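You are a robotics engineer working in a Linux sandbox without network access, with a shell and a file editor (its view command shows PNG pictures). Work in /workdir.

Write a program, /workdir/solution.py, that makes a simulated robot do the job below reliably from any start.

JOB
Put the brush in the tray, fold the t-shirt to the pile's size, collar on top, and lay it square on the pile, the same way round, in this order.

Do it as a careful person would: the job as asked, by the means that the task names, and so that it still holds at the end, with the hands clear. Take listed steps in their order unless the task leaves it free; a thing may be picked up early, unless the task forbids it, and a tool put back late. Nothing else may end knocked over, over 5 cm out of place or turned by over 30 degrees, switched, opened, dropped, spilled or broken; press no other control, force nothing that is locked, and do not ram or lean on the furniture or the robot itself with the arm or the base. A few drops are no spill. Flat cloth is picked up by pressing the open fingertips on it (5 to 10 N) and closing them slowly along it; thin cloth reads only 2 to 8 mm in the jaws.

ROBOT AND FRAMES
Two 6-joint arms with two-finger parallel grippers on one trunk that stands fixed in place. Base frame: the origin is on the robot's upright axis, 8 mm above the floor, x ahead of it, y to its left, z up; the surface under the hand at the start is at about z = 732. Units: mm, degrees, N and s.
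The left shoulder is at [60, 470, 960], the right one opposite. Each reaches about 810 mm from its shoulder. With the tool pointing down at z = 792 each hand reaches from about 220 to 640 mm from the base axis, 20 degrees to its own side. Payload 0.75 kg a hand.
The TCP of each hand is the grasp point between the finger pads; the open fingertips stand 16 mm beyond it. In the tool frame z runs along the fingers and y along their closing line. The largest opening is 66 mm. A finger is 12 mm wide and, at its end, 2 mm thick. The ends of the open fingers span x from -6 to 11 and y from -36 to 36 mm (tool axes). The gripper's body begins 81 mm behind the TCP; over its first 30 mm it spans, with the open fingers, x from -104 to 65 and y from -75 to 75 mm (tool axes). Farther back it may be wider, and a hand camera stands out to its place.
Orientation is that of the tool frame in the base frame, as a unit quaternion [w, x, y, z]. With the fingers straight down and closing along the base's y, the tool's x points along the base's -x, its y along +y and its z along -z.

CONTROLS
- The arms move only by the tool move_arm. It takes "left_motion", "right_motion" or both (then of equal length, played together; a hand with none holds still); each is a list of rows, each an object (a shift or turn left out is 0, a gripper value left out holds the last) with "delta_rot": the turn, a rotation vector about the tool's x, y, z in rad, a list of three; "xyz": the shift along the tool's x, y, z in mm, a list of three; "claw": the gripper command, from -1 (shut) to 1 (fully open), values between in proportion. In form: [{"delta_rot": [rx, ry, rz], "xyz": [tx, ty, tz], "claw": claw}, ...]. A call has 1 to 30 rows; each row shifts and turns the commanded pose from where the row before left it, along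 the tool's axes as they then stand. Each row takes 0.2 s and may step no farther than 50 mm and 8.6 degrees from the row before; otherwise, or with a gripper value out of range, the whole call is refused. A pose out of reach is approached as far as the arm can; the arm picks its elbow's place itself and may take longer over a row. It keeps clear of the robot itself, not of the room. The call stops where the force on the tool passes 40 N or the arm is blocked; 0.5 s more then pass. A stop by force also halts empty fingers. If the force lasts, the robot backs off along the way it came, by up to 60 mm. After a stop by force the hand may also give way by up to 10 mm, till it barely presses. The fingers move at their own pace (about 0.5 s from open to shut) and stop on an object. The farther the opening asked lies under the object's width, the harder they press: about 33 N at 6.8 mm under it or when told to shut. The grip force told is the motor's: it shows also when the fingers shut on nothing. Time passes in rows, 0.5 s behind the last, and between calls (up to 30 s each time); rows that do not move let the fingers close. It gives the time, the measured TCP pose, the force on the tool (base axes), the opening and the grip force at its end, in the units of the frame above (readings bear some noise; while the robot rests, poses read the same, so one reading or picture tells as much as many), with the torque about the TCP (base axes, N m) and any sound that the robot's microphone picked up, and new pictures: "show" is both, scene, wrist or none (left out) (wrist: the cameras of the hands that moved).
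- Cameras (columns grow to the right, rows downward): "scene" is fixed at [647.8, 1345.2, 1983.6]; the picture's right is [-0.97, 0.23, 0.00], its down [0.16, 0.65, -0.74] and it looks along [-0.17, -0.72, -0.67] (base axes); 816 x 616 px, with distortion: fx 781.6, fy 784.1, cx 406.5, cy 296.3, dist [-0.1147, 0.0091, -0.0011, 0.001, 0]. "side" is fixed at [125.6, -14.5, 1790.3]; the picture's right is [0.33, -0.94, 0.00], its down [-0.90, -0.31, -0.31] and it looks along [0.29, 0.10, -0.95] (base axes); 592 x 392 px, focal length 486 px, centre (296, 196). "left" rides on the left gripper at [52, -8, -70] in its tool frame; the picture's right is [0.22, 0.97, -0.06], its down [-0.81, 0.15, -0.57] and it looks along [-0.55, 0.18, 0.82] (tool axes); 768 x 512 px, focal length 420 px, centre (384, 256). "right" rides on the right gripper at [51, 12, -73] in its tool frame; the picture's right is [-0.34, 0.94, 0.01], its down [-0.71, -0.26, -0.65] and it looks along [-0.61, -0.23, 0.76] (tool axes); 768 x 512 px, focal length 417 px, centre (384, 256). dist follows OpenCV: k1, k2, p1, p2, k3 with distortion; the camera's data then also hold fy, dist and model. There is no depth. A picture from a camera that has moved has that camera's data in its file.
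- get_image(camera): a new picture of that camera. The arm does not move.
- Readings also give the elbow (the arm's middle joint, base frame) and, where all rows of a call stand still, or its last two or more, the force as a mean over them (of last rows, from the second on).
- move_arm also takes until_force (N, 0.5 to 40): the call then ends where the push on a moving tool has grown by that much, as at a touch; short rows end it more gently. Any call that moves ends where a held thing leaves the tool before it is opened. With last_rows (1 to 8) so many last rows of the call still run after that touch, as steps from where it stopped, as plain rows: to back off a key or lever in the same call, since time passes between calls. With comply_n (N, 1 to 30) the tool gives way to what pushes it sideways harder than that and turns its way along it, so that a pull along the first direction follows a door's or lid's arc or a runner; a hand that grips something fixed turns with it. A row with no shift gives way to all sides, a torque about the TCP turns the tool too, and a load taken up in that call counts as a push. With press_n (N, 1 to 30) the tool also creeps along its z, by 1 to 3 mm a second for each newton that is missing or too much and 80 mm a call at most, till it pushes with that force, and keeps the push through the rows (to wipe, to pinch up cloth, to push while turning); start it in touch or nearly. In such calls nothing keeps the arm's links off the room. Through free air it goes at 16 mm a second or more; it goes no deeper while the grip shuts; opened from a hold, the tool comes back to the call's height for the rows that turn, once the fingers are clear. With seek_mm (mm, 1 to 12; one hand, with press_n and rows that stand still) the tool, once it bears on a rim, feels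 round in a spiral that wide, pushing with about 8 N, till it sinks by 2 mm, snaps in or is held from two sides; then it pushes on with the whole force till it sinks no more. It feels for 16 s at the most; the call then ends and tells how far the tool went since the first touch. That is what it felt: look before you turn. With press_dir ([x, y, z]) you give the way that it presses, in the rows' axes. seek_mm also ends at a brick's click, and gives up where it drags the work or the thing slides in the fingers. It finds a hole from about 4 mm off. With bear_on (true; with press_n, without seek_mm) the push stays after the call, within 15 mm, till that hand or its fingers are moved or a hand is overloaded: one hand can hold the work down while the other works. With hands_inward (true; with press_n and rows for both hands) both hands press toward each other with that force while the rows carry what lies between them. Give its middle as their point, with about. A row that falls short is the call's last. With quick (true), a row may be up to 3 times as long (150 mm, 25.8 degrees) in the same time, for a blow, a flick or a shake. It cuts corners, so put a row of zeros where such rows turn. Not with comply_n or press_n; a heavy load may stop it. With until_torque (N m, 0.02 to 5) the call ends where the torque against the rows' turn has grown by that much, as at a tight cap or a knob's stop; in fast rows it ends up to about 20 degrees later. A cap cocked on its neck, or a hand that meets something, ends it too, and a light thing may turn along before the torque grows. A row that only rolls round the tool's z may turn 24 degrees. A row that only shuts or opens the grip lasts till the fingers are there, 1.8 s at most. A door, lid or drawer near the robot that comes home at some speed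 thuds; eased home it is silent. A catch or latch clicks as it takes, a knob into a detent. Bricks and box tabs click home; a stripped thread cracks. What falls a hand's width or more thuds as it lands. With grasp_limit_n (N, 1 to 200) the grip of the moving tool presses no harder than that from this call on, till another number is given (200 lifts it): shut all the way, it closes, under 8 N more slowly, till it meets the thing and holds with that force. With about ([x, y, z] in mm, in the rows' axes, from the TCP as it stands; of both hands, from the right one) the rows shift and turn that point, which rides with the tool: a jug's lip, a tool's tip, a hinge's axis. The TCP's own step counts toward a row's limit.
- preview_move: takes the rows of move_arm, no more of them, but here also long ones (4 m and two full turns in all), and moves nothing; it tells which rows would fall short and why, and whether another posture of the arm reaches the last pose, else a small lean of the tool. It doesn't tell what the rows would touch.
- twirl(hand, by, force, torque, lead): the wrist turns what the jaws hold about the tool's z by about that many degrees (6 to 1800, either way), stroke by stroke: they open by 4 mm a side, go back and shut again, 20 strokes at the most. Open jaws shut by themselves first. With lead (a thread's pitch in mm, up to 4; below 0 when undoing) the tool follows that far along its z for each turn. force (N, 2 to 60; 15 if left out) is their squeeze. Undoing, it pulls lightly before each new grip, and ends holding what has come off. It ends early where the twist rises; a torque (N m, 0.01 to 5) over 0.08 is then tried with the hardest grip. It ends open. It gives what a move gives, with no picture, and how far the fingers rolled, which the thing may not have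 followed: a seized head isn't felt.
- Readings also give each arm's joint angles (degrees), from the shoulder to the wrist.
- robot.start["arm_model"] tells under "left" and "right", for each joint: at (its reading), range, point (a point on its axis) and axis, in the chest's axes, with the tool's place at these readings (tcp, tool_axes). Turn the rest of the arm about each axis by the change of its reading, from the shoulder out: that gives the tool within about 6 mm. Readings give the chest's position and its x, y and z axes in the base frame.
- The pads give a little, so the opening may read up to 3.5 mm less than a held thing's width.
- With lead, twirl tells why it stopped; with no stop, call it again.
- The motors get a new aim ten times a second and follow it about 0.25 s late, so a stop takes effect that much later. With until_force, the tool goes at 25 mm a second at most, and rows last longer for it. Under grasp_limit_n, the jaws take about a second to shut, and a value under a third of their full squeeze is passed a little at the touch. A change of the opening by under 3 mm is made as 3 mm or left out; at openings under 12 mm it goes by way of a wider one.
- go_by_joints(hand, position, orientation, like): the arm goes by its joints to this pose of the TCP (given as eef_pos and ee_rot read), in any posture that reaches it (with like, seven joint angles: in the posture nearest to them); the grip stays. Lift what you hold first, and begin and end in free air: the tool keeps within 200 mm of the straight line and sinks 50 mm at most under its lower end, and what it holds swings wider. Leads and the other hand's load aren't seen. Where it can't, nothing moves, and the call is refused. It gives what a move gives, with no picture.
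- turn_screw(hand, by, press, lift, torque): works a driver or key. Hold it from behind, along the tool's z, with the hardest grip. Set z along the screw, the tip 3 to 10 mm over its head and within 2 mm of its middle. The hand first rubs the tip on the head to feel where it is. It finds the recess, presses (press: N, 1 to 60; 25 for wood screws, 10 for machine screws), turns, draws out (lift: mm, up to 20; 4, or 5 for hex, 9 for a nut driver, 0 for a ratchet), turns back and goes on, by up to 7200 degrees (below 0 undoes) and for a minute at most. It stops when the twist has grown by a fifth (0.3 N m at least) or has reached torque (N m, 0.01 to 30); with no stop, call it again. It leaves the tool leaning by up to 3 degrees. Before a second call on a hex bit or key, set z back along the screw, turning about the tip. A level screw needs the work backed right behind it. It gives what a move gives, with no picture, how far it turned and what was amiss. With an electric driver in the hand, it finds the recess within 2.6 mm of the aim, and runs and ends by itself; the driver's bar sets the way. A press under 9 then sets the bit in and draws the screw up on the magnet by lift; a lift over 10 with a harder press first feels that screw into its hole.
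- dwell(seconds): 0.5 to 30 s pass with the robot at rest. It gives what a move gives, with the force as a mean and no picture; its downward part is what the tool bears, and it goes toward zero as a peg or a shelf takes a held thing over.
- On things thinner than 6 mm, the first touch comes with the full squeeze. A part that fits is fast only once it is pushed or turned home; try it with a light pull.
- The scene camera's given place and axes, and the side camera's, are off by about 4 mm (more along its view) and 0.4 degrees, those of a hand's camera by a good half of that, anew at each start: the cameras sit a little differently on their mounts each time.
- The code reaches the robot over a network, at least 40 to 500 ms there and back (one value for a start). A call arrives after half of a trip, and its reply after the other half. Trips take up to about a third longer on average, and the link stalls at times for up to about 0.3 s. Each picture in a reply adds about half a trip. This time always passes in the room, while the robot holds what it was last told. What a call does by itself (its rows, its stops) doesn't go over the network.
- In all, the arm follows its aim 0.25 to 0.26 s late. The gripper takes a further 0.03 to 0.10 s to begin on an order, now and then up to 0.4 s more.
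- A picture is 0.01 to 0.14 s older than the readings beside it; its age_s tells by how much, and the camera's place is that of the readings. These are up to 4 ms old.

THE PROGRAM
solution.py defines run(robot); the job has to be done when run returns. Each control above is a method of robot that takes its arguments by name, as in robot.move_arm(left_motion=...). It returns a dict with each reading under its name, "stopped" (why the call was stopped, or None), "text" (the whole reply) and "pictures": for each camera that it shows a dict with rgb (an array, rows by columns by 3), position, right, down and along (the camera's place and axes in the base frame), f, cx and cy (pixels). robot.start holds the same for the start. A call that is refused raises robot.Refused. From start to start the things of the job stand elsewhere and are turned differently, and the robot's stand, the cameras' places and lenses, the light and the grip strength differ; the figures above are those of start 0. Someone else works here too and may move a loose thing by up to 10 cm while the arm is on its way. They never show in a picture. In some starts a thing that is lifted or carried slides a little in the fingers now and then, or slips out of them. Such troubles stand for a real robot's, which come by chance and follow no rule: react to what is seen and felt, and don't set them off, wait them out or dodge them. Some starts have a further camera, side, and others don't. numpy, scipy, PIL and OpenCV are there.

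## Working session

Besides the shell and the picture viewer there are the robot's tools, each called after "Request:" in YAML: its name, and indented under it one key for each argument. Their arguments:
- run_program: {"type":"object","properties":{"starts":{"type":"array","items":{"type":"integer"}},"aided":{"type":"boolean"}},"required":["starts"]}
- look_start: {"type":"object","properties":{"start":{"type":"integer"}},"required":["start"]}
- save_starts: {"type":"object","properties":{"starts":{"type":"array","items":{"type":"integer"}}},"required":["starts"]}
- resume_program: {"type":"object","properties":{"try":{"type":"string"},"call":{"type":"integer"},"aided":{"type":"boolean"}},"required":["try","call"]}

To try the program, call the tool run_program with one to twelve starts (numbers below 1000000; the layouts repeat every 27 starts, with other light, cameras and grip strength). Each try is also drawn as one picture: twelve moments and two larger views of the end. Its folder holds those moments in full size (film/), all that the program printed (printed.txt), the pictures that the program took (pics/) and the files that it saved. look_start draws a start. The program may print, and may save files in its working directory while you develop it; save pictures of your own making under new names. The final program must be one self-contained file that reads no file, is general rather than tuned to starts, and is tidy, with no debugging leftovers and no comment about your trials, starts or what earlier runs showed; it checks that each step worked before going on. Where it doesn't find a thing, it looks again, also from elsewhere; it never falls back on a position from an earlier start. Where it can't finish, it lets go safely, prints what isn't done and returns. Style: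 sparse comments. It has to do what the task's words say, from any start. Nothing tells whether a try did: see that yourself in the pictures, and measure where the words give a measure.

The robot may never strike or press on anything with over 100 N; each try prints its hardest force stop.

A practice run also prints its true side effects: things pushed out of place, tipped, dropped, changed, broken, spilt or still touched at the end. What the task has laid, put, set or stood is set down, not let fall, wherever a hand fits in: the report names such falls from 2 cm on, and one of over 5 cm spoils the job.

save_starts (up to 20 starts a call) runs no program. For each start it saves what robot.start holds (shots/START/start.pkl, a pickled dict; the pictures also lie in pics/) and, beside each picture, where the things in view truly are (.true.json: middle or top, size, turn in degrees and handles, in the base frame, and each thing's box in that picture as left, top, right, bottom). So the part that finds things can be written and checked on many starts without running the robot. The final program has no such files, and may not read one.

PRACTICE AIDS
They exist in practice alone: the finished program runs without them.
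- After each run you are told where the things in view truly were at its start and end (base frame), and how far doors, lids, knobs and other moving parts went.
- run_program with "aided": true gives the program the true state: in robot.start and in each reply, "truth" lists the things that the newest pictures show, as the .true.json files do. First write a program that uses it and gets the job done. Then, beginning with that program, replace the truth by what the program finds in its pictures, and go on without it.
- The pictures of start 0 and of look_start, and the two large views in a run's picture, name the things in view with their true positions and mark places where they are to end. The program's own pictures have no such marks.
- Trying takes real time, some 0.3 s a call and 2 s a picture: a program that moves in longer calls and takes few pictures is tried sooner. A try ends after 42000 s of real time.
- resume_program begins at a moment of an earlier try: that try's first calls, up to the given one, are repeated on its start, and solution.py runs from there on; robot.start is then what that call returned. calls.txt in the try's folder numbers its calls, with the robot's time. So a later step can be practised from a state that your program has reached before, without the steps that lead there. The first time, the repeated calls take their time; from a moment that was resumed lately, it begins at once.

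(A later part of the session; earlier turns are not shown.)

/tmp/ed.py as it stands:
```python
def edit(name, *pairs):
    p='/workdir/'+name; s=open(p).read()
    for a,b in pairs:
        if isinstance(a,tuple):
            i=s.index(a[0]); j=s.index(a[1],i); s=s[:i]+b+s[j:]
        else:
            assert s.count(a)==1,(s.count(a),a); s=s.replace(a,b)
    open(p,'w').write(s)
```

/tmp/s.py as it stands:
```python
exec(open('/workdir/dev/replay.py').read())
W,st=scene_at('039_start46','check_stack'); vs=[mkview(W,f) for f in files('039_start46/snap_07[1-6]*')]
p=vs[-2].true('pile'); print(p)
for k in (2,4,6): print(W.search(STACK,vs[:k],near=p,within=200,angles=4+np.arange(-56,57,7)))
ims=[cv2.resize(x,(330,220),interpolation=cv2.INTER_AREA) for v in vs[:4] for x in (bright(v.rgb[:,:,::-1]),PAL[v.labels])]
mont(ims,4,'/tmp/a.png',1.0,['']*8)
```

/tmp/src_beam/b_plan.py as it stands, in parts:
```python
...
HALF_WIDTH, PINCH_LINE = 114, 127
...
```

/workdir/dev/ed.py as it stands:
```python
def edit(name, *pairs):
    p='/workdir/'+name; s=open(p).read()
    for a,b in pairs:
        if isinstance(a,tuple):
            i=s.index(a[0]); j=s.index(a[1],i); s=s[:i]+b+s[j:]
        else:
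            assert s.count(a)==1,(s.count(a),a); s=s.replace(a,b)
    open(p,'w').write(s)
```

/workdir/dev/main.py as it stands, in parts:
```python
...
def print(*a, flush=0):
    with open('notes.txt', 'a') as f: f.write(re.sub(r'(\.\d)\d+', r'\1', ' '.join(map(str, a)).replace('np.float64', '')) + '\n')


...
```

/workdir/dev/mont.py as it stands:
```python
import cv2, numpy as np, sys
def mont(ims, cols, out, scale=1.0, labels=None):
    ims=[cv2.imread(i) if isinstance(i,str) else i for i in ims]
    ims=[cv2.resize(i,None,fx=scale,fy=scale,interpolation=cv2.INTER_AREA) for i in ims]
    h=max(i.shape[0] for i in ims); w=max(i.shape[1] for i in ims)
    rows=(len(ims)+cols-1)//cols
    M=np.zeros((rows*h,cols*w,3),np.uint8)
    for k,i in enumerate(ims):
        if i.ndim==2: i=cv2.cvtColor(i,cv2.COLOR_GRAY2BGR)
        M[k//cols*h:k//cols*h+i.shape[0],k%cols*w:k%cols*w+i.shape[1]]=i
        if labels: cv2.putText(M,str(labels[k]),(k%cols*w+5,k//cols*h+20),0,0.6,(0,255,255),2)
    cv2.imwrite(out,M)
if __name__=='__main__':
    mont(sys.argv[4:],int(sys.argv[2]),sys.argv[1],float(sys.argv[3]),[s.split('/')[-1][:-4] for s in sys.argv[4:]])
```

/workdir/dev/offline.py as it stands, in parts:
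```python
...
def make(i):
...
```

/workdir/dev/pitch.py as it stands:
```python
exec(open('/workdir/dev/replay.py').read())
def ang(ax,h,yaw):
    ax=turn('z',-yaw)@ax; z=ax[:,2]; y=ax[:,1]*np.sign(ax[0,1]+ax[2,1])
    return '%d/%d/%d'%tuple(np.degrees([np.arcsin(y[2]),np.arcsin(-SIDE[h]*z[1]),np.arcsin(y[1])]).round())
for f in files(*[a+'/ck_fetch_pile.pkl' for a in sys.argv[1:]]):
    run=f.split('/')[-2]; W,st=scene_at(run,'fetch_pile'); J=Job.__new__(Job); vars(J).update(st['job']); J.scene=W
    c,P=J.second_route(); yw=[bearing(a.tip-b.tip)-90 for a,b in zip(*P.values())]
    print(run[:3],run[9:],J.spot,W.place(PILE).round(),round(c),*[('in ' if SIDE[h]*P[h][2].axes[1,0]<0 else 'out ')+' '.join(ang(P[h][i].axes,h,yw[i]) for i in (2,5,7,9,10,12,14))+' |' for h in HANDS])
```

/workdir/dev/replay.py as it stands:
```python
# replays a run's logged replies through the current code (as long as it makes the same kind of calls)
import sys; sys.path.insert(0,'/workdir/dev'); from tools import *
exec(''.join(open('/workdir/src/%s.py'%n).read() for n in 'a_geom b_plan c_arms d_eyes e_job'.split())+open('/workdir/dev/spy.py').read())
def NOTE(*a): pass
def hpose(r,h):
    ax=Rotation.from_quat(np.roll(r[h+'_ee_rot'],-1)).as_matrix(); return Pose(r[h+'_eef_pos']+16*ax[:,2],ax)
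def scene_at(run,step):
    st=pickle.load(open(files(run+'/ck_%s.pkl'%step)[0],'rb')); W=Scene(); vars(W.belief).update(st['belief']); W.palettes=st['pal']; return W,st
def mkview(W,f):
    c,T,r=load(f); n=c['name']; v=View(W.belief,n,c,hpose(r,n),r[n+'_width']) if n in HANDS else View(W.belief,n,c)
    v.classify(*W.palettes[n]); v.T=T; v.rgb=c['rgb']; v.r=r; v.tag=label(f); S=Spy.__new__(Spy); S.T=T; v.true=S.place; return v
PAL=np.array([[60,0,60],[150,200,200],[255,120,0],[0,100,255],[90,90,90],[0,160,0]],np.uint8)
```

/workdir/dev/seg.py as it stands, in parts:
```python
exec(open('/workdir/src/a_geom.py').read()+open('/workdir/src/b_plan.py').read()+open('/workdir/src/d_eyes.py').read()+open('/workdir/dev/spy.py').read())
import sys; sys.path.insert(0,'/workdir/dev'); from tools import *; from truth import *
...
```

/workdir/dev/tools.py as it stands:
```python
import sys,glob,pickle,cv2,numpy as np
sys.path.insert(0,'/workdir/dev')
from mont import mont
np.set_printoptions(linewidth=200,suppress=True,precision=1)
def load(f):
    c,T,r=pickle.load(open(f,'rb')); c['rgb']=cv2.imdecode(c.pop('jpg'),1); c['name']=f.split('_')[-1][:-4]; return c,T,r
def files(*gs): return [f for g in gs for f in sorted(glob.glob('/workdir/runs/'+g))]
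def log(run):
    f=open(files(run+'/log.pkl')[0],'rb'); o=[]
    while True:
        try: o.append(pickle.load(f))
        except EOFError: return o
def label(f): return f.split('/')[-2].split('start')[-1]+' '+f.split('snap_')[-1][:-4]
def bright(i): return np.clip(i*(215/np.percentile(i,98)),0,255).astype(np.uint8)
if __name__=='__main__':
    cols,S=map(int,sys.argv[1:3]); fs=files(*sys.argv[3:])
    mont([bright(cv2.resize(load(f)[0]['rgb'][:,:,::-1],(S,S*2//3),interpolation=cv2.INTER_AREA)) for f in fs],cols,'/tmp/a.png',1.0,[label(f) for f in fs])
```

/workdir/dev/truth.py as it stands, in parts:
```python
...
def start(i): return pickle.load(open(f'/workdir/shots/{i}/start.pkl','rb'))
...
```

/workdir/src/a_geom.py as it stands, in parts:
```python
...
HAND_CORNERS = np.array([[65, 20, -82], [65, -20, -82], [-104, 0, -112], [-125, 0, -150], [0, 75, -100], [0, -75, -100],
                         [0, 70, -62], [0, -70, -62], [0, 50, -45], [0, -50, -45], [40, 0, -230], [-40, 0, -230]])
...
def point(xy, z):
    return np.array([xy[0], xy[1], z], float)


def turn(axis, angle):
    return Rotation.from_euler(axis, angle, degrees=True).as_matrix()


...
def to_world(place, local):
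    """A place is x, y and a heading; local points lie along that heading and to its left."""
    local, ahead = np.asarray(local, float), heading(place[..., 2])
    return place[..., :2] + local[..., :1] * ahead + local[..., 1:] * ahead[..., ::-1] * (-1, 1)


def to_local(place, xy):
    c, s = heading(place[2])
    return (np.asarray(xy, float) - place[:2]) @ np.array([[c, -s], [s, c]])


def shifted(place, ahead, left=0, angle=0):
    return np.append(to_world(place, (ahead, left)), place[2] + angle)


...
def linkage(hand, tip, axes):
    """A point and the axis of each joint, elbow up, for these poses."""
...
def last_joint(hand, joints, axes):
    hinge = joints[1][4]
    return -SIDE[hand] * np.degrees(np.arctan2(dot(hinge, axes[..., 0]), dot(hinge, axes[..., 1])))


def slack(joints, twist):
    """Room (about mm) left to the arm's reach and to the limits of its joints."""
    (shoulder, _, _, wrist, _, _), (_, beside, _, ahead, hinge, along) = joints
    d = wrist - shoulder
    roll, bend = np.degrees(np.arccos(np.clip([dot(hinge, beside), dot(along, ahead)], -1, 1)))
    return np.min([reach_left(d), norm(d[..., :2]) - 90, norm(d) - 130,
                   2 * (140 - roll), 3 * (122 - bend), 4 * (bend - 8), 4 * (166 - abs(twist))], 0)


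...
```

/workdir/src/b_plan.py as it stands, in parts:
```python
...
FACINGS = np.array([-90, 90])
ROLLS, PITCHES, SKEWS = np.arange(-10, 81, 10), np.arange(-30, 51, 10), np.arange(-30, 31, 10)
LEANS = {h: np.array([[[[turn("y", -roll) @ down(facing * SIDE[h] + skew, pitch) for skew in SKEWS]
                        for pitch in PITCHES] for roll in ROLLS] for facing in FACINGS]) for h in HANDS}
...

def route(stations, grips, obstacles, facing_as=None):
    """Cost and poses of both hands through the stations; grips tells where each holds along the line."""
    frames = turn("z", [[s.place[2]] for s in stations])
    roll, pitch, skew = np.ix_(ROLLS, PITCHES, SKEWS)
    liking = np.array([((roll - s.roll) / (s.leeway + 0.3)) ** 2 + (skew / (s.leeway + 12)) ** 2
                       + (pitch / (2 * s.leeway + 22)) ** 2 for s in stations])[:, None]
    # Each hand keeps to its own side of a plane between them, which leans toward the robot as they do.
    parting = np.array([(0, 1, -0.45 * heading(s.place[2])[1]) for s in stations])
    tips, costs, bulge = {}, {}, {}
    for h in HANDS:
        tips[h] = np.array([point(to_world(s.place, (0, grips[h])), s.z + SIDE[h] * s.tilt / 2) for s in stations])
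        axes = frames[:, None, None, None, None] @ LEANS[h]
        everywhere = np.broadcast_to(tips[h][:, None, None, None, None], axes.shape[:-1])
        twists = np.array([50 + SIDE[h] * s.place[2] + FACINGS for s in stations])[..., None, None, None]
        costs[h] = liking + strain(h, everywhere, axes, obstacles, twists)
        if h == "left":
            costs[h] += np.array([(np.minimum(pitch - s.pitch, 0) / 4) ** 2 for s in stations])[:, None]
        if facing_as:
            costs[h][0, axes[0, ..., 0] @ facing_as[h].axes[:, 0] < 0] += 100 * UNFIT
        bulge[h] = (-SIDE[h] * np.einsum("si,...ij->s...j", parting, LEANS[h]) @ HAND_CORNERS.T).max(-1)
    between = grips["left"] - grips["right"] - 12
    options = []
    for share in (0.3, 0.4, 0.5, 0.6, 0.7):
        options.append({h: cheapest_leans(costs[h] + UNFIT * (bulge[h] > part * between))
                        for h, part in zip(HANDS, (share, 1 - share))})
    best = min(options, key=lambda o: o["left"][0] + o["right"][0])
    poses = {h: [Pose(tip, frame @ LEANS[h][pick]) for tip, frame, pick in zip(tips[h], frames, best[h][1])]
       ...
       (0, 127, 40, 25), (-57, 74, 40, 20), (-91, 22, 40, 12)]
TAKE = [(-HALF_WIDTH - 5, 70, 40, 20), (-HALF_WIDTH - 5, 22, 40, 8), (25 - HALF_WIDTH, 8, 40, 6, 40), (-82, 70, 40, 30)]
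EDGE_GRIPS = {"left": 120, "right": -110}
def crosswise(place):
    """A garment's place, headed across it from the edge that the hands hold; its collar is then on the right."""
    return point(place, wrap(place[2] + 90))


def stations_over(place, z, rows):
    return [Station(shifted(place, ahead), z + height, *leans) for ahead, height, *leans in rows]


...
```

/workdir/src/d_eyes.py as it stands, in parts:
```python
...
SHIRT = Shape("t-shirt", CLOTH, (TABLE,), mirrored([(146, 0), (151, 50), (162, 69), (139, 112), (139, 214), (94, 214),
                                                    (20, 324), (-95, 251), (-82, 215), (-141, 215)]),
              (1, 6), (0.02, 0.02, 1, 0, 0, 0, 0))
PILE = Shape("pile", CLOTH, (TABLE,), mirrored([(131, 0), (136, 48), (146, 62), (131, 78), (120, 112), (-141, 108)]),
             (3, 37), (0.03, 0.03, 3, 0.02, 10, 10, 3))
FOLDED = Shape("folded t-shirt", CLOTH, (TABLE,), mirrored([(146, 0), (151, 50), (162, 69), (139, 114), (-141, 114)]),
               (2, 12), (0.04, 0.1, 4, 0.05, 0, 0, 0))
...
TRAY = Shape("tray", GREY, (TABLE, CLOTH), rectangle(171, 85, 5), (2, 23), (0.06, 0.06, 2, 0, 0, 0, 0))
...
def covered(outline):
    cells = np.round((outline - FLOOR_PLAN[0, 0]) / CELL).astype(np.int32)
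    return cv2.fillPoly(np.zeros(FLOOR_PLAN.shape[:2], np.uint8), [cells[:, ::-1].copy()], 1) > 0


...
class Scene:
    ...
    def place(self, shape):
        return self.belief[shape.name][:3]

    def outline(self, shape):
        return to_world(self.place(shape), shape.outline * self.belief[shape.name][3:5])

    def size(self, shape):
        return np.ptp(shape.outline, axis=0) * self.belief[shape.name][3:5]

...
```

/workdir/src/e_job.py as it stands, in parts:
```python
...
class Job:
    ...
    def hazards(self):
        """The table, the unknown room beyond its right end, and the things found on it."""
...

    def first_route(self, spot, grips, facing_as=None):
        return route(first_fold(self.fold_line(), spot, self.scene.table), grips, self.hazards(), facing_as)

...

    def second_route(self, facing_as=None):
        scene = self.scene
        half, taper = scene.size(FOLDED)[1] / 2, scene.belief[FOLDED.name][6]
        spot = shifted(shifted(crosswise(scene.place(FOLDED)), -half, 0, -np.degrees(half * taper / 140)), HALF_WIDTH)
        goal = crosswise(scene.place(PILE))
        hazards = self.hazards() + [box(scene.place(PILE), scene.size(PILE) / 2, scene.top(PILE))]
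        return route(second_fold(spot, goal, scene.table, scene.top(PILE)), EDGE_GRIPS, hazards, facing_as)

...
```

```bash
cd /workdir && sed -i 's/(25 - HALF_WIDTH, 8, 40, 6, 40)/(25 - HALF_WIDTH, 8, 40, 6, 30)/' src/b_plan.py && python3 dev/pitch.py '048_start[4-7]*' '051*' && cat > /tmp/q.py <<'E'
exec(open('/workdir/dev/replay.py').read())
for f in files('051*/ck_fetch_pile.pkl'):
    run=f.split('/')[-2]; W,st=scene_at(run,'fetch_pile'); J=Job.__new__(Job); vars(J).update(st['job']); J.scene=W
    spot=crosswise(W.place(FOLDED)); s=stations_over(spot,W.table,TAKE)[2]; tip=point(to_world(s.place,(0,120)),s.z); print(run,tip,W.place(TRAY))
    for fa in (0,1):
      for pi in (4,5,6,7):
        ax=turn('z',spot[2])@LEANS['left'][fa,5,pi,3]; j=linkage('left',tip,ax); (_,beside,_,ahead,hinge,along)=j[1]
        c=tip+HAND_CORNERS@ax.T
        print('  ',FACINGS[fa],PITCHES[pi],'x',ax[:,0],'roll,bend',np.degrees(np.arccos([hinge@beside,along@ahead])).round(),'tw',round(last_joint('left',j,ax)),'low',round(c[:,2].min()-W.table),[round(h(c).max(),1) for h in J.hazards()])
E
python3 /tmp/q.py
```

```text
048 46 [570. 126. -15.] [ 421. -212.  -81.] 26 out 28/28/-20 40/30/0 50/40/0 40/40/0 40/40/0 40/40/0 40/40/0 | out 40/20/0 70/20/0 40/20/0 40/20/0 40/20/0 40/20/0 40/30/0 |
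048 47 [570.  98. -15.] [ 403. -240.  -89.] 23 out 29/29/-10 40/30/0 60/30/0 60/30/0 60/30/0 40/30/0 40/30/0 | out 40/20/0 60/20/0 30/20/0 40/0/0 40/0/0 40/0/0 40/0/0 |
048 51 [600.  98. -15.] [ 424. -247.  -91.] 35 out 26/17/-30 40/20/0 59/29/10 59/29/10 59/29/10 39/29/10 39/29/10 | out 40/20/0 60/20/0 40/0/0 40/0/0 40/0/0 40/0/0 40/0/0 |
048 56 [570. 126. -15.] [ 414. -218.  -87.] 24 out 28/28/-20 40/30/0 60/30/0 50/30/0 50/30/0 40/30/0 40/30/0 | out 40/20/0 60/30/0 39/29/10 39/29/10 39/29/10 39/29/10 39/29/10 |
048 62 [570. 126. -15.] [ 408. -225.  -90.] 27 out 26/26/-30 40/30/0 50/30/0 50/30/0 50/30/0 40/30/0 40/30/0 | out 40/20/0 70/20/0 40/0/0 40/0/0 40/0/0 40/0/0 40/0/0 |
048 65 [570. 126. -15.] [ 430. -225.  -95.] 30 out 26/26/-30 40/30/0 49/29/10 49/29/10 59/29/10 39/29/10 39/29/10 | out 40/20/0 60/30/0 30/30/0 40/10/0 40/10/0 40/10/0 40/10/0 |
048 70 [450. 154.   0.] [ 420. -220.  -88.] 29 out 34/34/-30 39/39/-10 40/40/0 40/40/0 40/40/0 50/40/0 40/40/0 | out 40/0/0 70/0/0 30/0/0 40/0/0 40/0/0 40/0/0 40/0/0 |
051 109 [480. 126. -15.] [ 401. -248.  -91.] 29 out 37/19/-20 40/20/0 60/30/0 60/30/0 60/30/0 40/30/0 40/30/0 | out 39/29/10 49/29/10 29/29/10 39/29/10 39/29/10 37/28/20 37/28/20 |
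051 111 [510. 126. -15.] [ 420. -239.  -90.] 27 out 42/26/-30 40/30/0 60/30/0 60/30/0 60/30/0 40/30/0 40/30/0 | out 40/20/0 60/20/0 40/10/0 40/0/0 40/0/0 40/0/0 40/0/0 |
051 112 [450. 126.   0.] [ 416. -231.  -88.] 41 out 40/10/0 40/10/0 59/29/10 49/29/10 49/29/10 39/29/10 39/29/10 | out 40/20/0 40/20/0 30/20/0 40/20/0 40/20/0 40/20/0 39/29/10 |
051 117 [570.  98. -15.] [ 396. -249.  -87.] 64 in 17/-17/-30 39/10/-10 68/29/-10 59/29/-10 59/29/-10 39/29/-10 28/28/-20 | out 40/20/0 60/20/0 29/20/10 39/20/10 39/20/10 39/20/10 39/29/10 |
051 118 [510. 126. -15.] [ 420. -248.  -86.] 30 out 42/26/-30 50/30/0 60/40/0 50/40/0 50/40/0 40/40/0 40/40/0 | out 40/20/0 50/30/0 40/30/0 40/30/0 40/30/0 30/30/0 40/30/0 |
051_start109 [432.2 261.2 752.4] [242.8 385.4 -88.9]
   -90 10 x [ 0.4  0.9 -0.1] roll,bend [174.  23.] tw 105 low 10 [np.float64(0.6), np.float64(0.0)]
   -90 20 x [ 0.5  0.8 -0.3] roll,bend [143.  29.] tw 127 low 8 [np.float64(1.0), np.float64(0.0)]
   -90 30 x [ 0.6  0.7 -0.4] roll,bend [122.  38.] tw 140 low 4 [np.float64(1.8), np.float64(0.0)]
   -90 40 x [ 0.6  0.6 -0.5] roll,bend [107.  47.] tw 147 low -1 [np.float64(1003.3), np.float64(0.0)]
   90 10 x [-0.2 -1.  -0.1] roll,bend [113.  28.] tw -133 low 10 [np.float64(0.6), np.float64(0.0)]
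   90 20 x [-0.1 -1.  -0.3] roll,bend [92. 37.] tw -148 low 8 [np.float64(1.0), np.float64(0.0)]
   90 30 x [ 0.1 -0.9 -0.4] roll,bend [79. 48.] tw -156 low 4 [np.float64(1.8), np.float64(0.0)]
   90 40 x [ 0.2 -0.9 -0.5] roll,bend [71. 59.] tw -161 low -1 [np.float64(1003.3), np.float64(0.0)]
051_start111 [462.2 258.7 745.1] [246.3 365.7 -88. ]
   -90 10 x [ 0.4  0.9 -0.1] roll,bend [172.  20.] tw 106 low 10 [np.float64(0.6), np.float64(0.0)]
   -90 20 x [ 0.5  0.8 -0.3] roll,bend [139.  27.] tw 131 low 8 [np.float64(1.0), np.float64(0.0)]
   -90 30 x [ 0.5  0.8 -0.4] roll,bend [119.  36.] tw 144 low 4 [np.float64(1.8), np.float64(0.0)]
   -90 40 x [ 0.6  0.6 -0.5] roll,bend [105.  46.] tw 152 low -1 [np.float64(1003.3), np.float64(0.0)]
   90 10 x [-0.2 -1.  -0.1] roll,bend [110.  26.] tw -138 low 10 [np.float64(0.6), np.float64(0.0)]
   90 20 x [-0.  -1.  -0.3] roll,bend [90. 36.] tw -152 low 8 [np.float64(1.0), np.float64(0.0)]
   90 30 x [ 0.1 -0.9 -0.4] roll,bend [79. 47.] tw -160 low 4 [np.float64(1.8), np.float64(0.0)]
   90 40 x [ 0.2 -0.8 -0.5] roll,bend [71. 59.] tw -165 low -1 [np.float64(1003.3), np.float64(0.0)]
051_start112 [363.7 241.1 755.3] [244.1 352.8 -90. ]
   -90 10 x [ 0.1  1.  -0.1] roll,bend [129.  30.] tw 84 low 10 [np.float64(0.6), np.float64(0.2)]
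   -90 20 x [ 0.2  0.9 -0.3] roll,bend [161.  34.] tw 108 low 8 [np.float64(1.0), np.float64(1002.5)]
   -90 30 x [ 0.3  0.9 -0.4] roll,bend [174.  43.] tw 121 low 4 [np.float64(1.8), np.float64(1010.2)]
   -90 40 x [ 0.4  0.8 -0.5] roll,bend [155.  53.] tw 128 low -1 [np.float64(1003.3), np.float64(1021.5)]
   90 10 x [ 0.1 -1.  -0.1] roll,bend [77. 41.] tw -138 low 10 [np.float64(0.6), np.float64(0.0)]
   90 20 x [ 0.2 -0.9 -0.3] roll,bend [63. 51.] tw -149 low 8 [np.float64(1.0), np.float64(0.0)]
   90 30 x [ 0.3 -0.9 -0.4] roll,bend [55. 62.] tw -155 low 4 [np.float64(1.8), np.float64(0.0)]
   90 40 x [ 0.4 -0.8 -0.5] roll,bend [50. 73.] tw -159 low -1 [np.float64(1003.3), np.float64(0.0)]
051_start117 [514.5 230.3 740.4] [309.1 175.5  84. ]
   -90 10 x [ 0.4  0.9 -0.1] roll,bend [166.  12.] tw 112 low 10 [np.float64(25.0), np.float64(0.0)]
   -90 20 x [ 0.5  0.8 -0.3] roll,bend [127.  21.] tw 145 low 8 [np.float64(20.2), np.float64(0.0)]
   -90 30 x [ 0.5  0.7 -0.4] roll,bend [110.  32.] tw 157 low 4 [np.float64(25.0), np.float64(0.0)]
   -90 40 x [ 0.6  0.6 -0.5] roll,bend [99. 43.] tw 163 low -1 [np.float64(1003.3), np.float64(0.0)]
   90 10 x [-0.2 -1.  -0.1] roll,bend [96. 23.] tw -155 low 10 [np.float64(25.0), np.float64(0.0)]
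   90 20 x [-0.  -1.  -0.3] roll,bend [82. 35.] tw -166 low 8 [np.float64(9.0), np.float64(0.0)]
   90 30 x [ 0.1 -0.9 -0.4] roll,bend [74. 48.] tw -171 low 4 [np.float64(1.8), np.float64(0.0)]
   90 40 x [ 0.2 -0.8 -0.5] roll,bend [68. 60.] tw -175 low -1 [np.float64(1003.3), np.float64(0.0)]
051_start118 [459.8 261.3 749.6] [247.7 371.  -88.9]
   -90 10 x [ 0.4  0.9 -0.1] roll,bend [173.  20.] tw 106 low 10 [np.float64(0.6), np.float64(0.0)]
   -90 20 x [ 0.5  0.9 -0.3] roll,bend [139.  27.] tw 131 low 8 [np.float64(1.0), np.float64(0.0)]
   -90 30 x [ 0.5  0.8 -0.4] roll,bend [119.  36.] tw 144 low 4 [np.float64(1.8), np.float64(0.0)]
   -90 40 x [ 0.6  0.6 -0.5] roll,bend [105.  46.] tw 152 low -1 [np.float64(1003.3), np.float64(0.0)]
   90 10 x [-0.1 -1.  -0.1] roll,bend [109.  26.] tw -139 low 10 [np.float64(0.6), np.float64(0.0)]
   90 20 x [-0.  -1.  -0.3] roll,bend [90. 36.] tw -153 low 8 [np.float64(1.0), np.float64(0.0)]
   90 30 x [ 0.1 -0.9 -0.4] roll,bend [78. 48.] tw -160 low 4 [np.float64(1.8), np.float64(0.0)]
   90 40 x [ 0.2 -0.8 -0.5] roll,bend [71. 59.] tw -165 low -1 [np.float64(1003.3), np.float64(0.0)]
```

```bash
cd /workdir && python3 - <<'E'
import pickle
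s=pickle.load(open('shots/0/start.pkl','rb'))
for j in s['arm_model']['left']['joints'] if 'joints' in s['arm_model']['left'] else s['arm_model']['left'].items(): print(j)
E
python3 - <<'E'
exec(open('/workdir/dev/ed.py').read())
edit('/workdir/src/b_plan.py',('''        if facing_as:
''','''        if h in facing_as:
'''),('obstacles, facing_as=None)','obstacles, facing_as=())'))
edit('/workdir/src/e_job.py',('grips, facing_as=None)','grips, facing_as=())'),('second_route(self, facing_as=None)','second_route(self, facing_as=())'))
edit('/workdir/src/a_geom.py',('4 * (166 - abs(twist))','4 * (170 - abs(twist))'))
E
sed -i 's/J.second_route()/J.second_route({"left":Pose(0,down(90))})/' dev/pitch.py; python3 dev/pitch.py '048_start[4-7]*' '051*'
```

```text
('at', [33.57, 5.85, 0.0, 98.53, 0.07, 76.86, 33.41])
('range', [[-175.0, 175.0], [-104.0, 70.0], [0.0, 0.0], [2.0, 178.0], [-175.0, 175.0], [-105.0, 126.0], [-175.0, 175.0]])
('point', [[60.0, 470.0, -48.1], [60.0, 470.0, 0.0], [60.0, 470.0, 0.0], [134.8, 420.3, 292.4], [296.2, 313.2, 242.7], [377.0, 259.6, 217.9], [375.0, 260.8, 113.1]])
('axis', [[0.0, 0.0, -1.0], [0.553, 0.8332, 0.0], [0.0, 0.0, 0.0], [0.553, 0.8332, 0.0], [-0.8071, 0.5357, 0.2484], [0.5527, 0.8334, -0.0012], [0.0187, -0.0109, 0.9998]])
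('slides', [False, False, False, False, False, False, False])
('tcp', [373.3, 261.8, 18.2])
('tool_axes', [[-0.9998, 0.0016, 0.018], [0.0018, 0.9999, 0.0109], [-0.0179, 0.0109, -0.9998]])Traceback (most recent call last):
  File "<stdin>", line 2, in <module>
  File "<string>", line 2, in edit
FileNotFoundError: [Errno 2] No such file or directory: '/workdir//workdir/src/b_plan.py'
Traceback (most recent call last):
  File "/workdir/dev/pitch.py", line 7, in <module>
    c,P=J.second_route({"left":Pose(0,down(90))}); yw=[bearing(a.tip-b.tip)-90 for a,b in zip(*P.values())]
        ~~~~~~~~~~~~~~^^^^^^^^^^^^^^^^^^^^^^^^^^^
  File "<string>", line 1378, in second_route
  File "<string>", line 231, in route
KeyError: 'right'
```

```bash
cd /workdir && python3 - <<'E'
exec(open('/workdir/dev/ed.py').read())
edit('src/b_plan.py',('''        if facing_as:
''','''        if h in facing_as:
'''),('obstacles, facing_as=None)','obstacles, facing_as=())'))
edit('src/e_job.py',('grips, facing_as=None)','grips, facing_as=())'),('second_route(self, facing_as=None)','second_route(self, facing_as=())'))
edit('src/a_geom.py',('4 * (166 - abs(twist))','4 * (170 - abs(twist))'))
E
grep -n "second_route" dev/pitch.py; python3 dev/pitch.py '048_start[4-7]*' '051*'
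```

```text
7:    c,P=J.second_route({"left":Pose(0,down(90))}); yw=[bearing(a.tip-b.tip)-90 for a,b in zip(*P.values())]
048 46 [570. 126. -15.] [ 421. -212.  -81.] 48 in 20/-20/0 40/10/0 60/30/0 49/29/-10 49/29/-10 37/28/-20 28/28/-20 | out 40/20/0 70/20/0 40/20/0 40/20/0 40/20/0 40/20/0 40/30/0 |
048 47 [570.  98. -15.] [ 403. -240.  -89.] 37 in 30/-20/0 40/10/0 60/30/0 60/30/0 60/30/0 39/29/-10 29/29/-10 | out 40/20/0 50/30/0 29/29/10 39/29/10 39/29/10 39/29/10 39/29/10 |
048 51 [600.  98. -15.] [ 424. -247.  -91.] 37 in 30/-30/0 50/0/0 70/20/0 60/30/0 60/30/0 40/30/0 29/29/-10 | out 40/30/0 50/30/0 30/30/0 40/30/0 40/30/0 29/29/10 37/28/20 |
048 56 [570. 126. -15.] [ 414. -218.  -87.] 36 in 30/-20/0 40/10/0 60/30/0 50/30/0 50/30/0 39/29/-10 37/28/-20 | out 40/20/0 60/30/0 39/29/10 39/29/10 39/29/10 39/29/10 39/29/10 |
048 62 [570. 126. -15.] [ 408. -225.  -90.] 45 in 20/-30/0 50/0/0 70/20/0 50/30/0 50/30/0 39/29/-10 29/29/-10 | out 39/29/10 59/29/10 29/29/10 39/29/10 39/29/10 29/29/10 37/28/20 |
048 65 [570. 126. -15.] [ 430. -225.  -95.] 38 in 30/-20/0 40/10/0 50/30/0 60/30/0 60/30/0 40/30/0 29/29/-10 | out 40/20/0 60/30/0 30/30/0 40/10/0 40/10/0 40/10/0 40/10/0 |
048 70 [450. 154.   0.] [ 420. -220.  -88.] 67 in 10/-29/-10 40/0/0 70/20/0 50/30/0 50/30/0 39/29/-10 29/29/-10 | out 39/20/10 49/20/10 39/20/10 39/20/10 39/20/10 39/20/10 39/29/10 |
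051 109 [480. 126. -15.] [ 401. -248.  -91.] 49 in 20/-20/0 40/10/0 60/30/0 60/30/0 60/30/0 39/29/-10 29/29/-10 | out 39/29/10 49/29/10 29/29/10 39/29/10 39/29/10 39/29/10 37/28/20 |
051 111 [510. 126. -15.] [ 420. -239.  -90.] 47 in 20/-30/0 40/0/0 70/20/0 60/30/0 60/30/0 39/29/-10 29/29/-10 | out 39/29/10 49/29/10 39/29/10 39/29/10 39/29/10 39/29/10 39/29/10 |
051 112 [450. 126.   0.] [ 416. -231.  -88.] 55 in 19/-19/-20 40/10/0 60/30/0 60/30/0 50/30/0 39/29/-10 37/28/-20 | out 40/20/0 40/20/0 30/20/0 40/20/0 40/20/0 40/20/0 39/29/10 |
051 117 [570.  98. -15.] [ 396. -249.  -87.] 57 in 28/-19/-20 39/10/-10 70/30/0 50/30/0 50/30/0 39/29/-10 28/28/-20 | out 40/20/0 60/20/0 29/20/10 39/20/10 39/20/10 39/20/10 39/29/10 |
051 118 [510. 126. -15.] [ 420. -248.  -86.] 51 in 20/-20/0 50/10/0 70/30/0 60/30/0 60/30/0 39/29/-10 37/28/-20 | out 40/20/0 50/30/0 40/30/0 40/30/0 40/30/0 30/30/0 40/30/0 |
```

```bash
cd /workdir && python3 - <<'E'
exec(open('/workdir/dev/ed.py').read())
edit('src/b_plan.py',('''            costs[h] += np.array([(np.minimum(pitch - s.pitch, 0) / 4) ** 2 for s in stations])[:, None]
''','''            inward = -np.degrees(np.arcsin(LEANS[h][..., 1, 2]))
            costs[h] += [(np.minimum(inward - s.pitch, 0) / 4) ** 2 + (s.pitch > 0) * (skew / 8) ** 2 for s in stations]
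'''))
edit('src/a_geom.py',('4 * (170 - abs(twist))','4 * (166 - abs(twist))'))
E
sed -i 's/J.second_route({"left":Pose(0,down(90))})/J.second_route()/' dev/pitch.py; python3 dev/pitch.py '048_start[4-7]*' '051*'
```

```text
048 46 [570. 126. -15.] [ 421. -212.  -81.] 32 out 29/20/-10 40/20/0 50/40/0 40/40/0 40/40/0 40/40/0 40/40/0 | out 40/20/0 70/20/0 40/20/0 40/20/0 40/20/0 40/20/0 40/30/0 |
048 47 [570.  98. -15.] [ 403. -240.  -89.] 21 in 40/30/0 40/30/0 60/30/0 50/30/0 50/30/0 39/29/-10 37/28/-20 | out 40/20/0 60/20/0 30/20/0 40/0/0 40/0/0 40/0/0 40/0/0 |
048 51 [600.  98. -15.] [ 424. -247.  -91.] 40 out 29/20/-10 40/20/0 59/29/10 59/29/10 59/29/10 39/29/10 39/29/10 | out 40/20/0 60/20/0 40/0/0 40/0/0 40/0/0 40/0/0 40/0/0 |
048 56 [570. 126. -15.] [ 414. -218.  -87.] 28 in 29/29/-10 40/30/0 60/30/0 50/30/0 50/30/0 39/29/-10 28/28/-20 | out 40/20/0 60/30/0 39/29/10 39/29/10 39/29/10 39/29/10 39/29/10 |
048 62 [570. 126. -15.] [ 408. -225.  -90.] 17 in 40/30/0 40/30/0 50/30/0 50/30/0 50/30/0 39/29/-10 29/29/-10 | out 40/20/0 70/20/0 40/0/0 40/0/0 40/0/0 40/0/0 40/0/0 |
048 65 [570. 126. -15.] [ 430. -225.  -95.] 32 out 30/20/0 40/20/0 49/29/10 49/29/10 59/29/10 39/29/10 39/29/10 | out 40/20/0 60/30/0 30/30/0 40/10/0 40/10/0 40/10/0 40/10/0 |
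048 70 [450. 154.   0.] [ 420. -220.  -88.] 36 in 28/28/-20 40/30/0 60/30/0 50/30/0 50/30/0 39/29/-10 28/28/-20 | out 40/0/0 70/0/0 30/0/0 40/0/0 40/0/0 40/0/0 40/0/0 |
051 109 [480. 126. -15.] [ 401. -248.  -91.] 21 in 40/30/0 40/30/0 60/30/0 60/30/0 60/30/0 39/29/-10 29/29/-10 | out 39/29/10 49/29/10 29/29/10 39/29/10 39/29/10 37/28/20 37/28/20 |
051 111 [510. 126. -15.] [ 420. -239.  -90.] 17 in 40/30/0 40/30/0 60/30/0 60/30/0 60/30/0 39/29/-10 29/29/-10 | out 40/20/0 60/20/0 40/10/0 40/0/0 40/0/0 40/0/0 40/0/0 |
051 112 [450. 126.   0.] [ 416. -231.  -88.] 35 in 20/30/0 40/30/0 60/30/0 50/30/0 50/30/0 39/29/-10 28/28/-20 | out 40/0/0 60/0/0 30/0/0 40/0/0 40/0/0 40/0/0 40/0/0 |
051 117 [570.  98. -15.] [ 396. -249.  -87.] 61 in 40/20/0 40/30/0 60/30/0 50/30/0 50/30/0 39/29/-10 28/28/-20 | out 40/10/0 70/10/0 30/0/0 40/0/0 40/0/0 40/0/0 30/0/0 |
051 118 [510. 126. -15.] [ 420. -248.  -86.] 25 in 40/30/0 50/30/0 70/30/0 60/30/0 60/30/0 39/29/-10 37/28/-20 | out 40/20/0 50/30/0 40/30/0 40/30/0 40/30/0 30/30/0 40/30/0 |
```

```bash
cd /workdir && cat > /tmp/q.py <<'E'
exec(open('/workdir/dev/replay.py').read())
for f in files('048_start[4-7]*/ck_fetch_pile.pkl','051*/ck_fetch_pile.pkl'):
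    run=f.split('/')[-2]; W,st=scene_at(run,'fetch_pile'); J=Job.__new__(Job); vars(J).update(st['job']); J.scene=W
    half, taper = W.size(FOLDED)[1] / 2, W.belief[FOLDED.name][6]
    spot = shifted(shifted(crosswise(W.place(FOLDED)), -half, 0, -np.degrees(half * taper / 140)), HALF_WIDTH)
    s=stations_over(spot,W.table,TAKE)[2]; tip=point(to_world(s.place,(0,120)),s.z)
    ax=turn('z',spot[2])@LEANS['left'][1,5,0,3]; j=linkage('left',tip,ax); (_,beside,_,ahead,hinge,along)=j[1]
    c=tip+HAND_CORNERS@ax.T
    print(run[9:],tip.round(),round(spot[2]),W.place(TRAY).round(),'roll,bend',np.degrees(np.arccos([hinge@beside,along@ahead])).round(),'tw',round(last_joint('left',j,ax)),(c[:,2]-W.table).round().astype(int) if run[9:]=='46' else '',[(int(h(c).max()),int(h(c).argmax())) for h in J.hazards()])
E
python3 /tmp/q.py
```

```text
46 [515. 256. 740.] -15 [292. 303.  85.] roll,bend [108.  34.] tw -24 [ 74 100  42  60  26 123   4  94   6  70 176 145] [(9, 3), (0, 0)]
47 [520. 235. 754.] -14 [329. 370. -92.] roll,bend [107.  31.] tw -20  [(1, 6), (0, 0)]
51 [545. 235. 741.] -16 [363. 206. -90.] roll,bend [101.  32.] tw -15  [(25, 2), (0, 0)]
56 [520. 263. 756.] -16 [316. 398. -87.] roll,bend [101.  34.] tw -18  [(25, 11), (0, 0)]
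62 [504. 270. 744.] -13 [264. 177. -83.] roll,bend [113.  34.] tw -28  [(1, 6), (0, 0)]
65 [520. 264. 751.] -16 [345. 385. -89.] roll,bend [102.  34.] tw -20  [(25, 3), (0, 0)]
70 [364. 273. 749.] 1 [237. 364. -88.] roll,bend [165.  48.] tw -59  [(1, 6), (1014, 4)]
109 [423. 264. 752.] -16 [243. 385. -89.] roll,bend [124.  39.] tw -42  [(1, 6), (0, 0)]
111 [453. 262. 745.] -14 [246. 366. -88.] roll,bend [123.  37.] tw -39  [(1, 6), (0, 0)]
112 [359. 241. 755.] 2 [244. 353. -90.] roll,bend [176.  44.] tw -59  [(1, 6), (1009, 4)]
117 [509. 232. 740.] -16 [309. 176.  84.] roll,bend [110.  33.] tw -24  [(25, 10), (0, 0)]
118 [458. 262. 750.] -15 [248. 371. -89.] roll,bend [118.  36.] tw -36  [(1, 6), (0, 0)]
```

```bash
cd /workdir && cat > /tmp/q.py <<'E'
exec(open('/workdir/dev/replay.py').read())
ims=[];ls=[]
for f in files('048_start[4-7]*/ck_fetch_pile.pkl','051*/ck_fetch_pile.pkl'):
    run=f.split('/')[-2]; W,st=scene_at(run,'fetch_pile'); J=Job.__new__(Job); vars(J).update(st['job']); J.scene=W
    im=np.zeros((*J.clear.shape,3),np.uint8); im[J.clear]=200; im[J.clutter]=(0,0,255)
    for sh,c in((FOLDED,(255,120,0)),(PILE,(200,60,0)),(TRAY,(60,60,60))): im[covered(W.outline(sh))]=c
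    ims.append(cv2.resize(im[::-1,::-1],None,fx=1.2,fy=1.2)); ls.append(run[9:])
mont(ims,4,'/tmp/a.png',1.0,ls)
E
python3 /tmp/q.py
```

```text
(no output)
```

View /tmp/a.png

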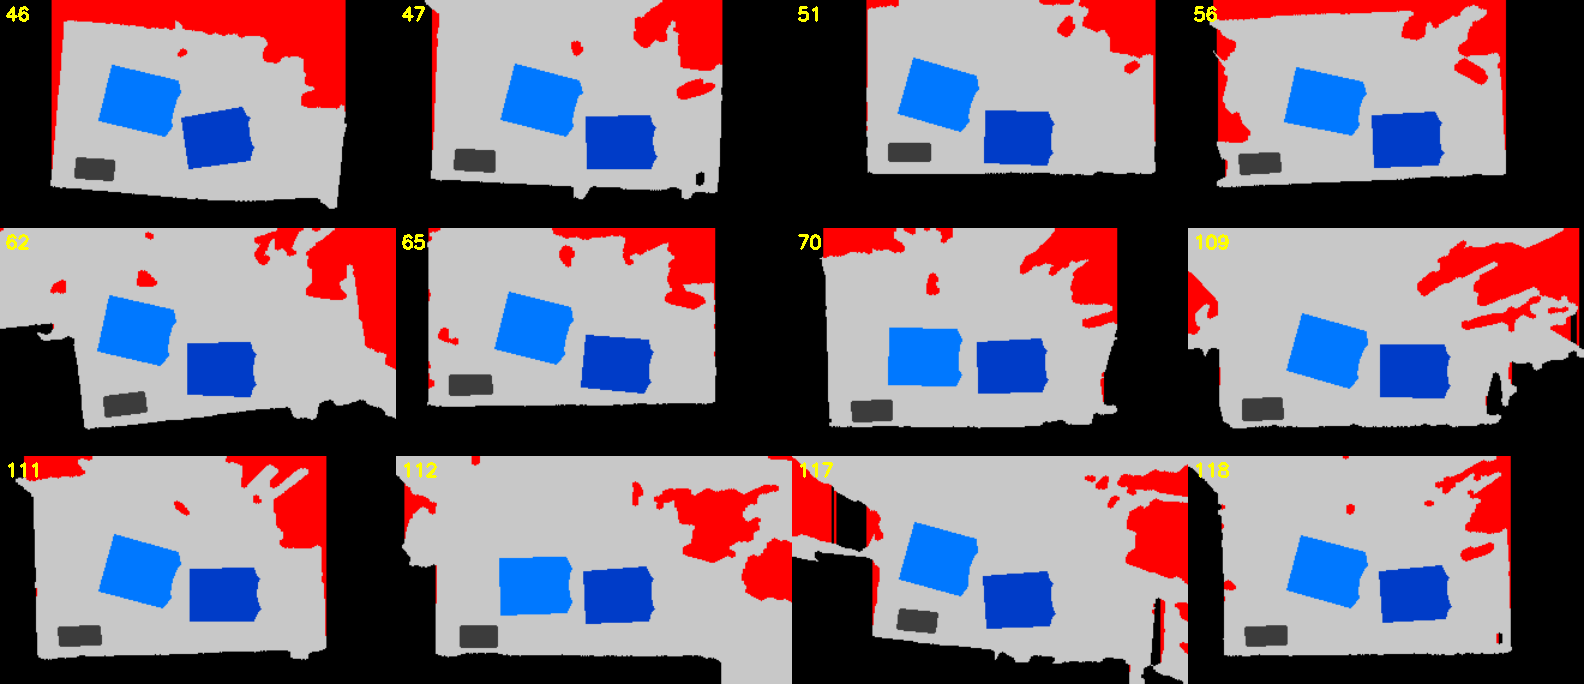

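```bash
cd /workdir && cat > /tmp/q.py <<'E'
exec(open('/workdir/dev/offline.py').read().split("if __name__")[0])
import json,glob,collections
D=collections.defaultdict(list)
for i in range(40):
    J=make(i); sh=J.scene.place(SHIRT)
    for f in glob.glob('/workdir/shots/%d/pics/*.true.json'%i):
        t=json.load(open(f)); t=t if isinstance(t,list) else t.get('things',t)
        for q in t:
            if 'centre' in q: D[q['name']].append(-to_local(sh,q['centre'][:2]))
for k,v in D.items(): v=np.array(v); print(k,len(v),v.min(0).round(),v.max(0).round())
E
python3 /tmp/q.py; cd dev; python3 tools.py 3 600 '048_start70/snap_00[0-9]*scene.pkl' '048_start70/snap_00[0-9]*left.pkl'
```

```text
brush 160 [ 172. -399.] [325. -65.]
blue work t-shirt 160 [ 3. -1.] [4. 1.]
tray 160 [-132.  330.] [-130.  331.]
folded blue work t-shirt 200 [ -43. -516.] [  31. -459.]
spray bottle 20 [366. -50.] [393.  21.]
glasses case 40 [ 208. -580.] [ 366. -554.]
ear plug carton 32 [ 405. -626.] [ 437. -336.]
```

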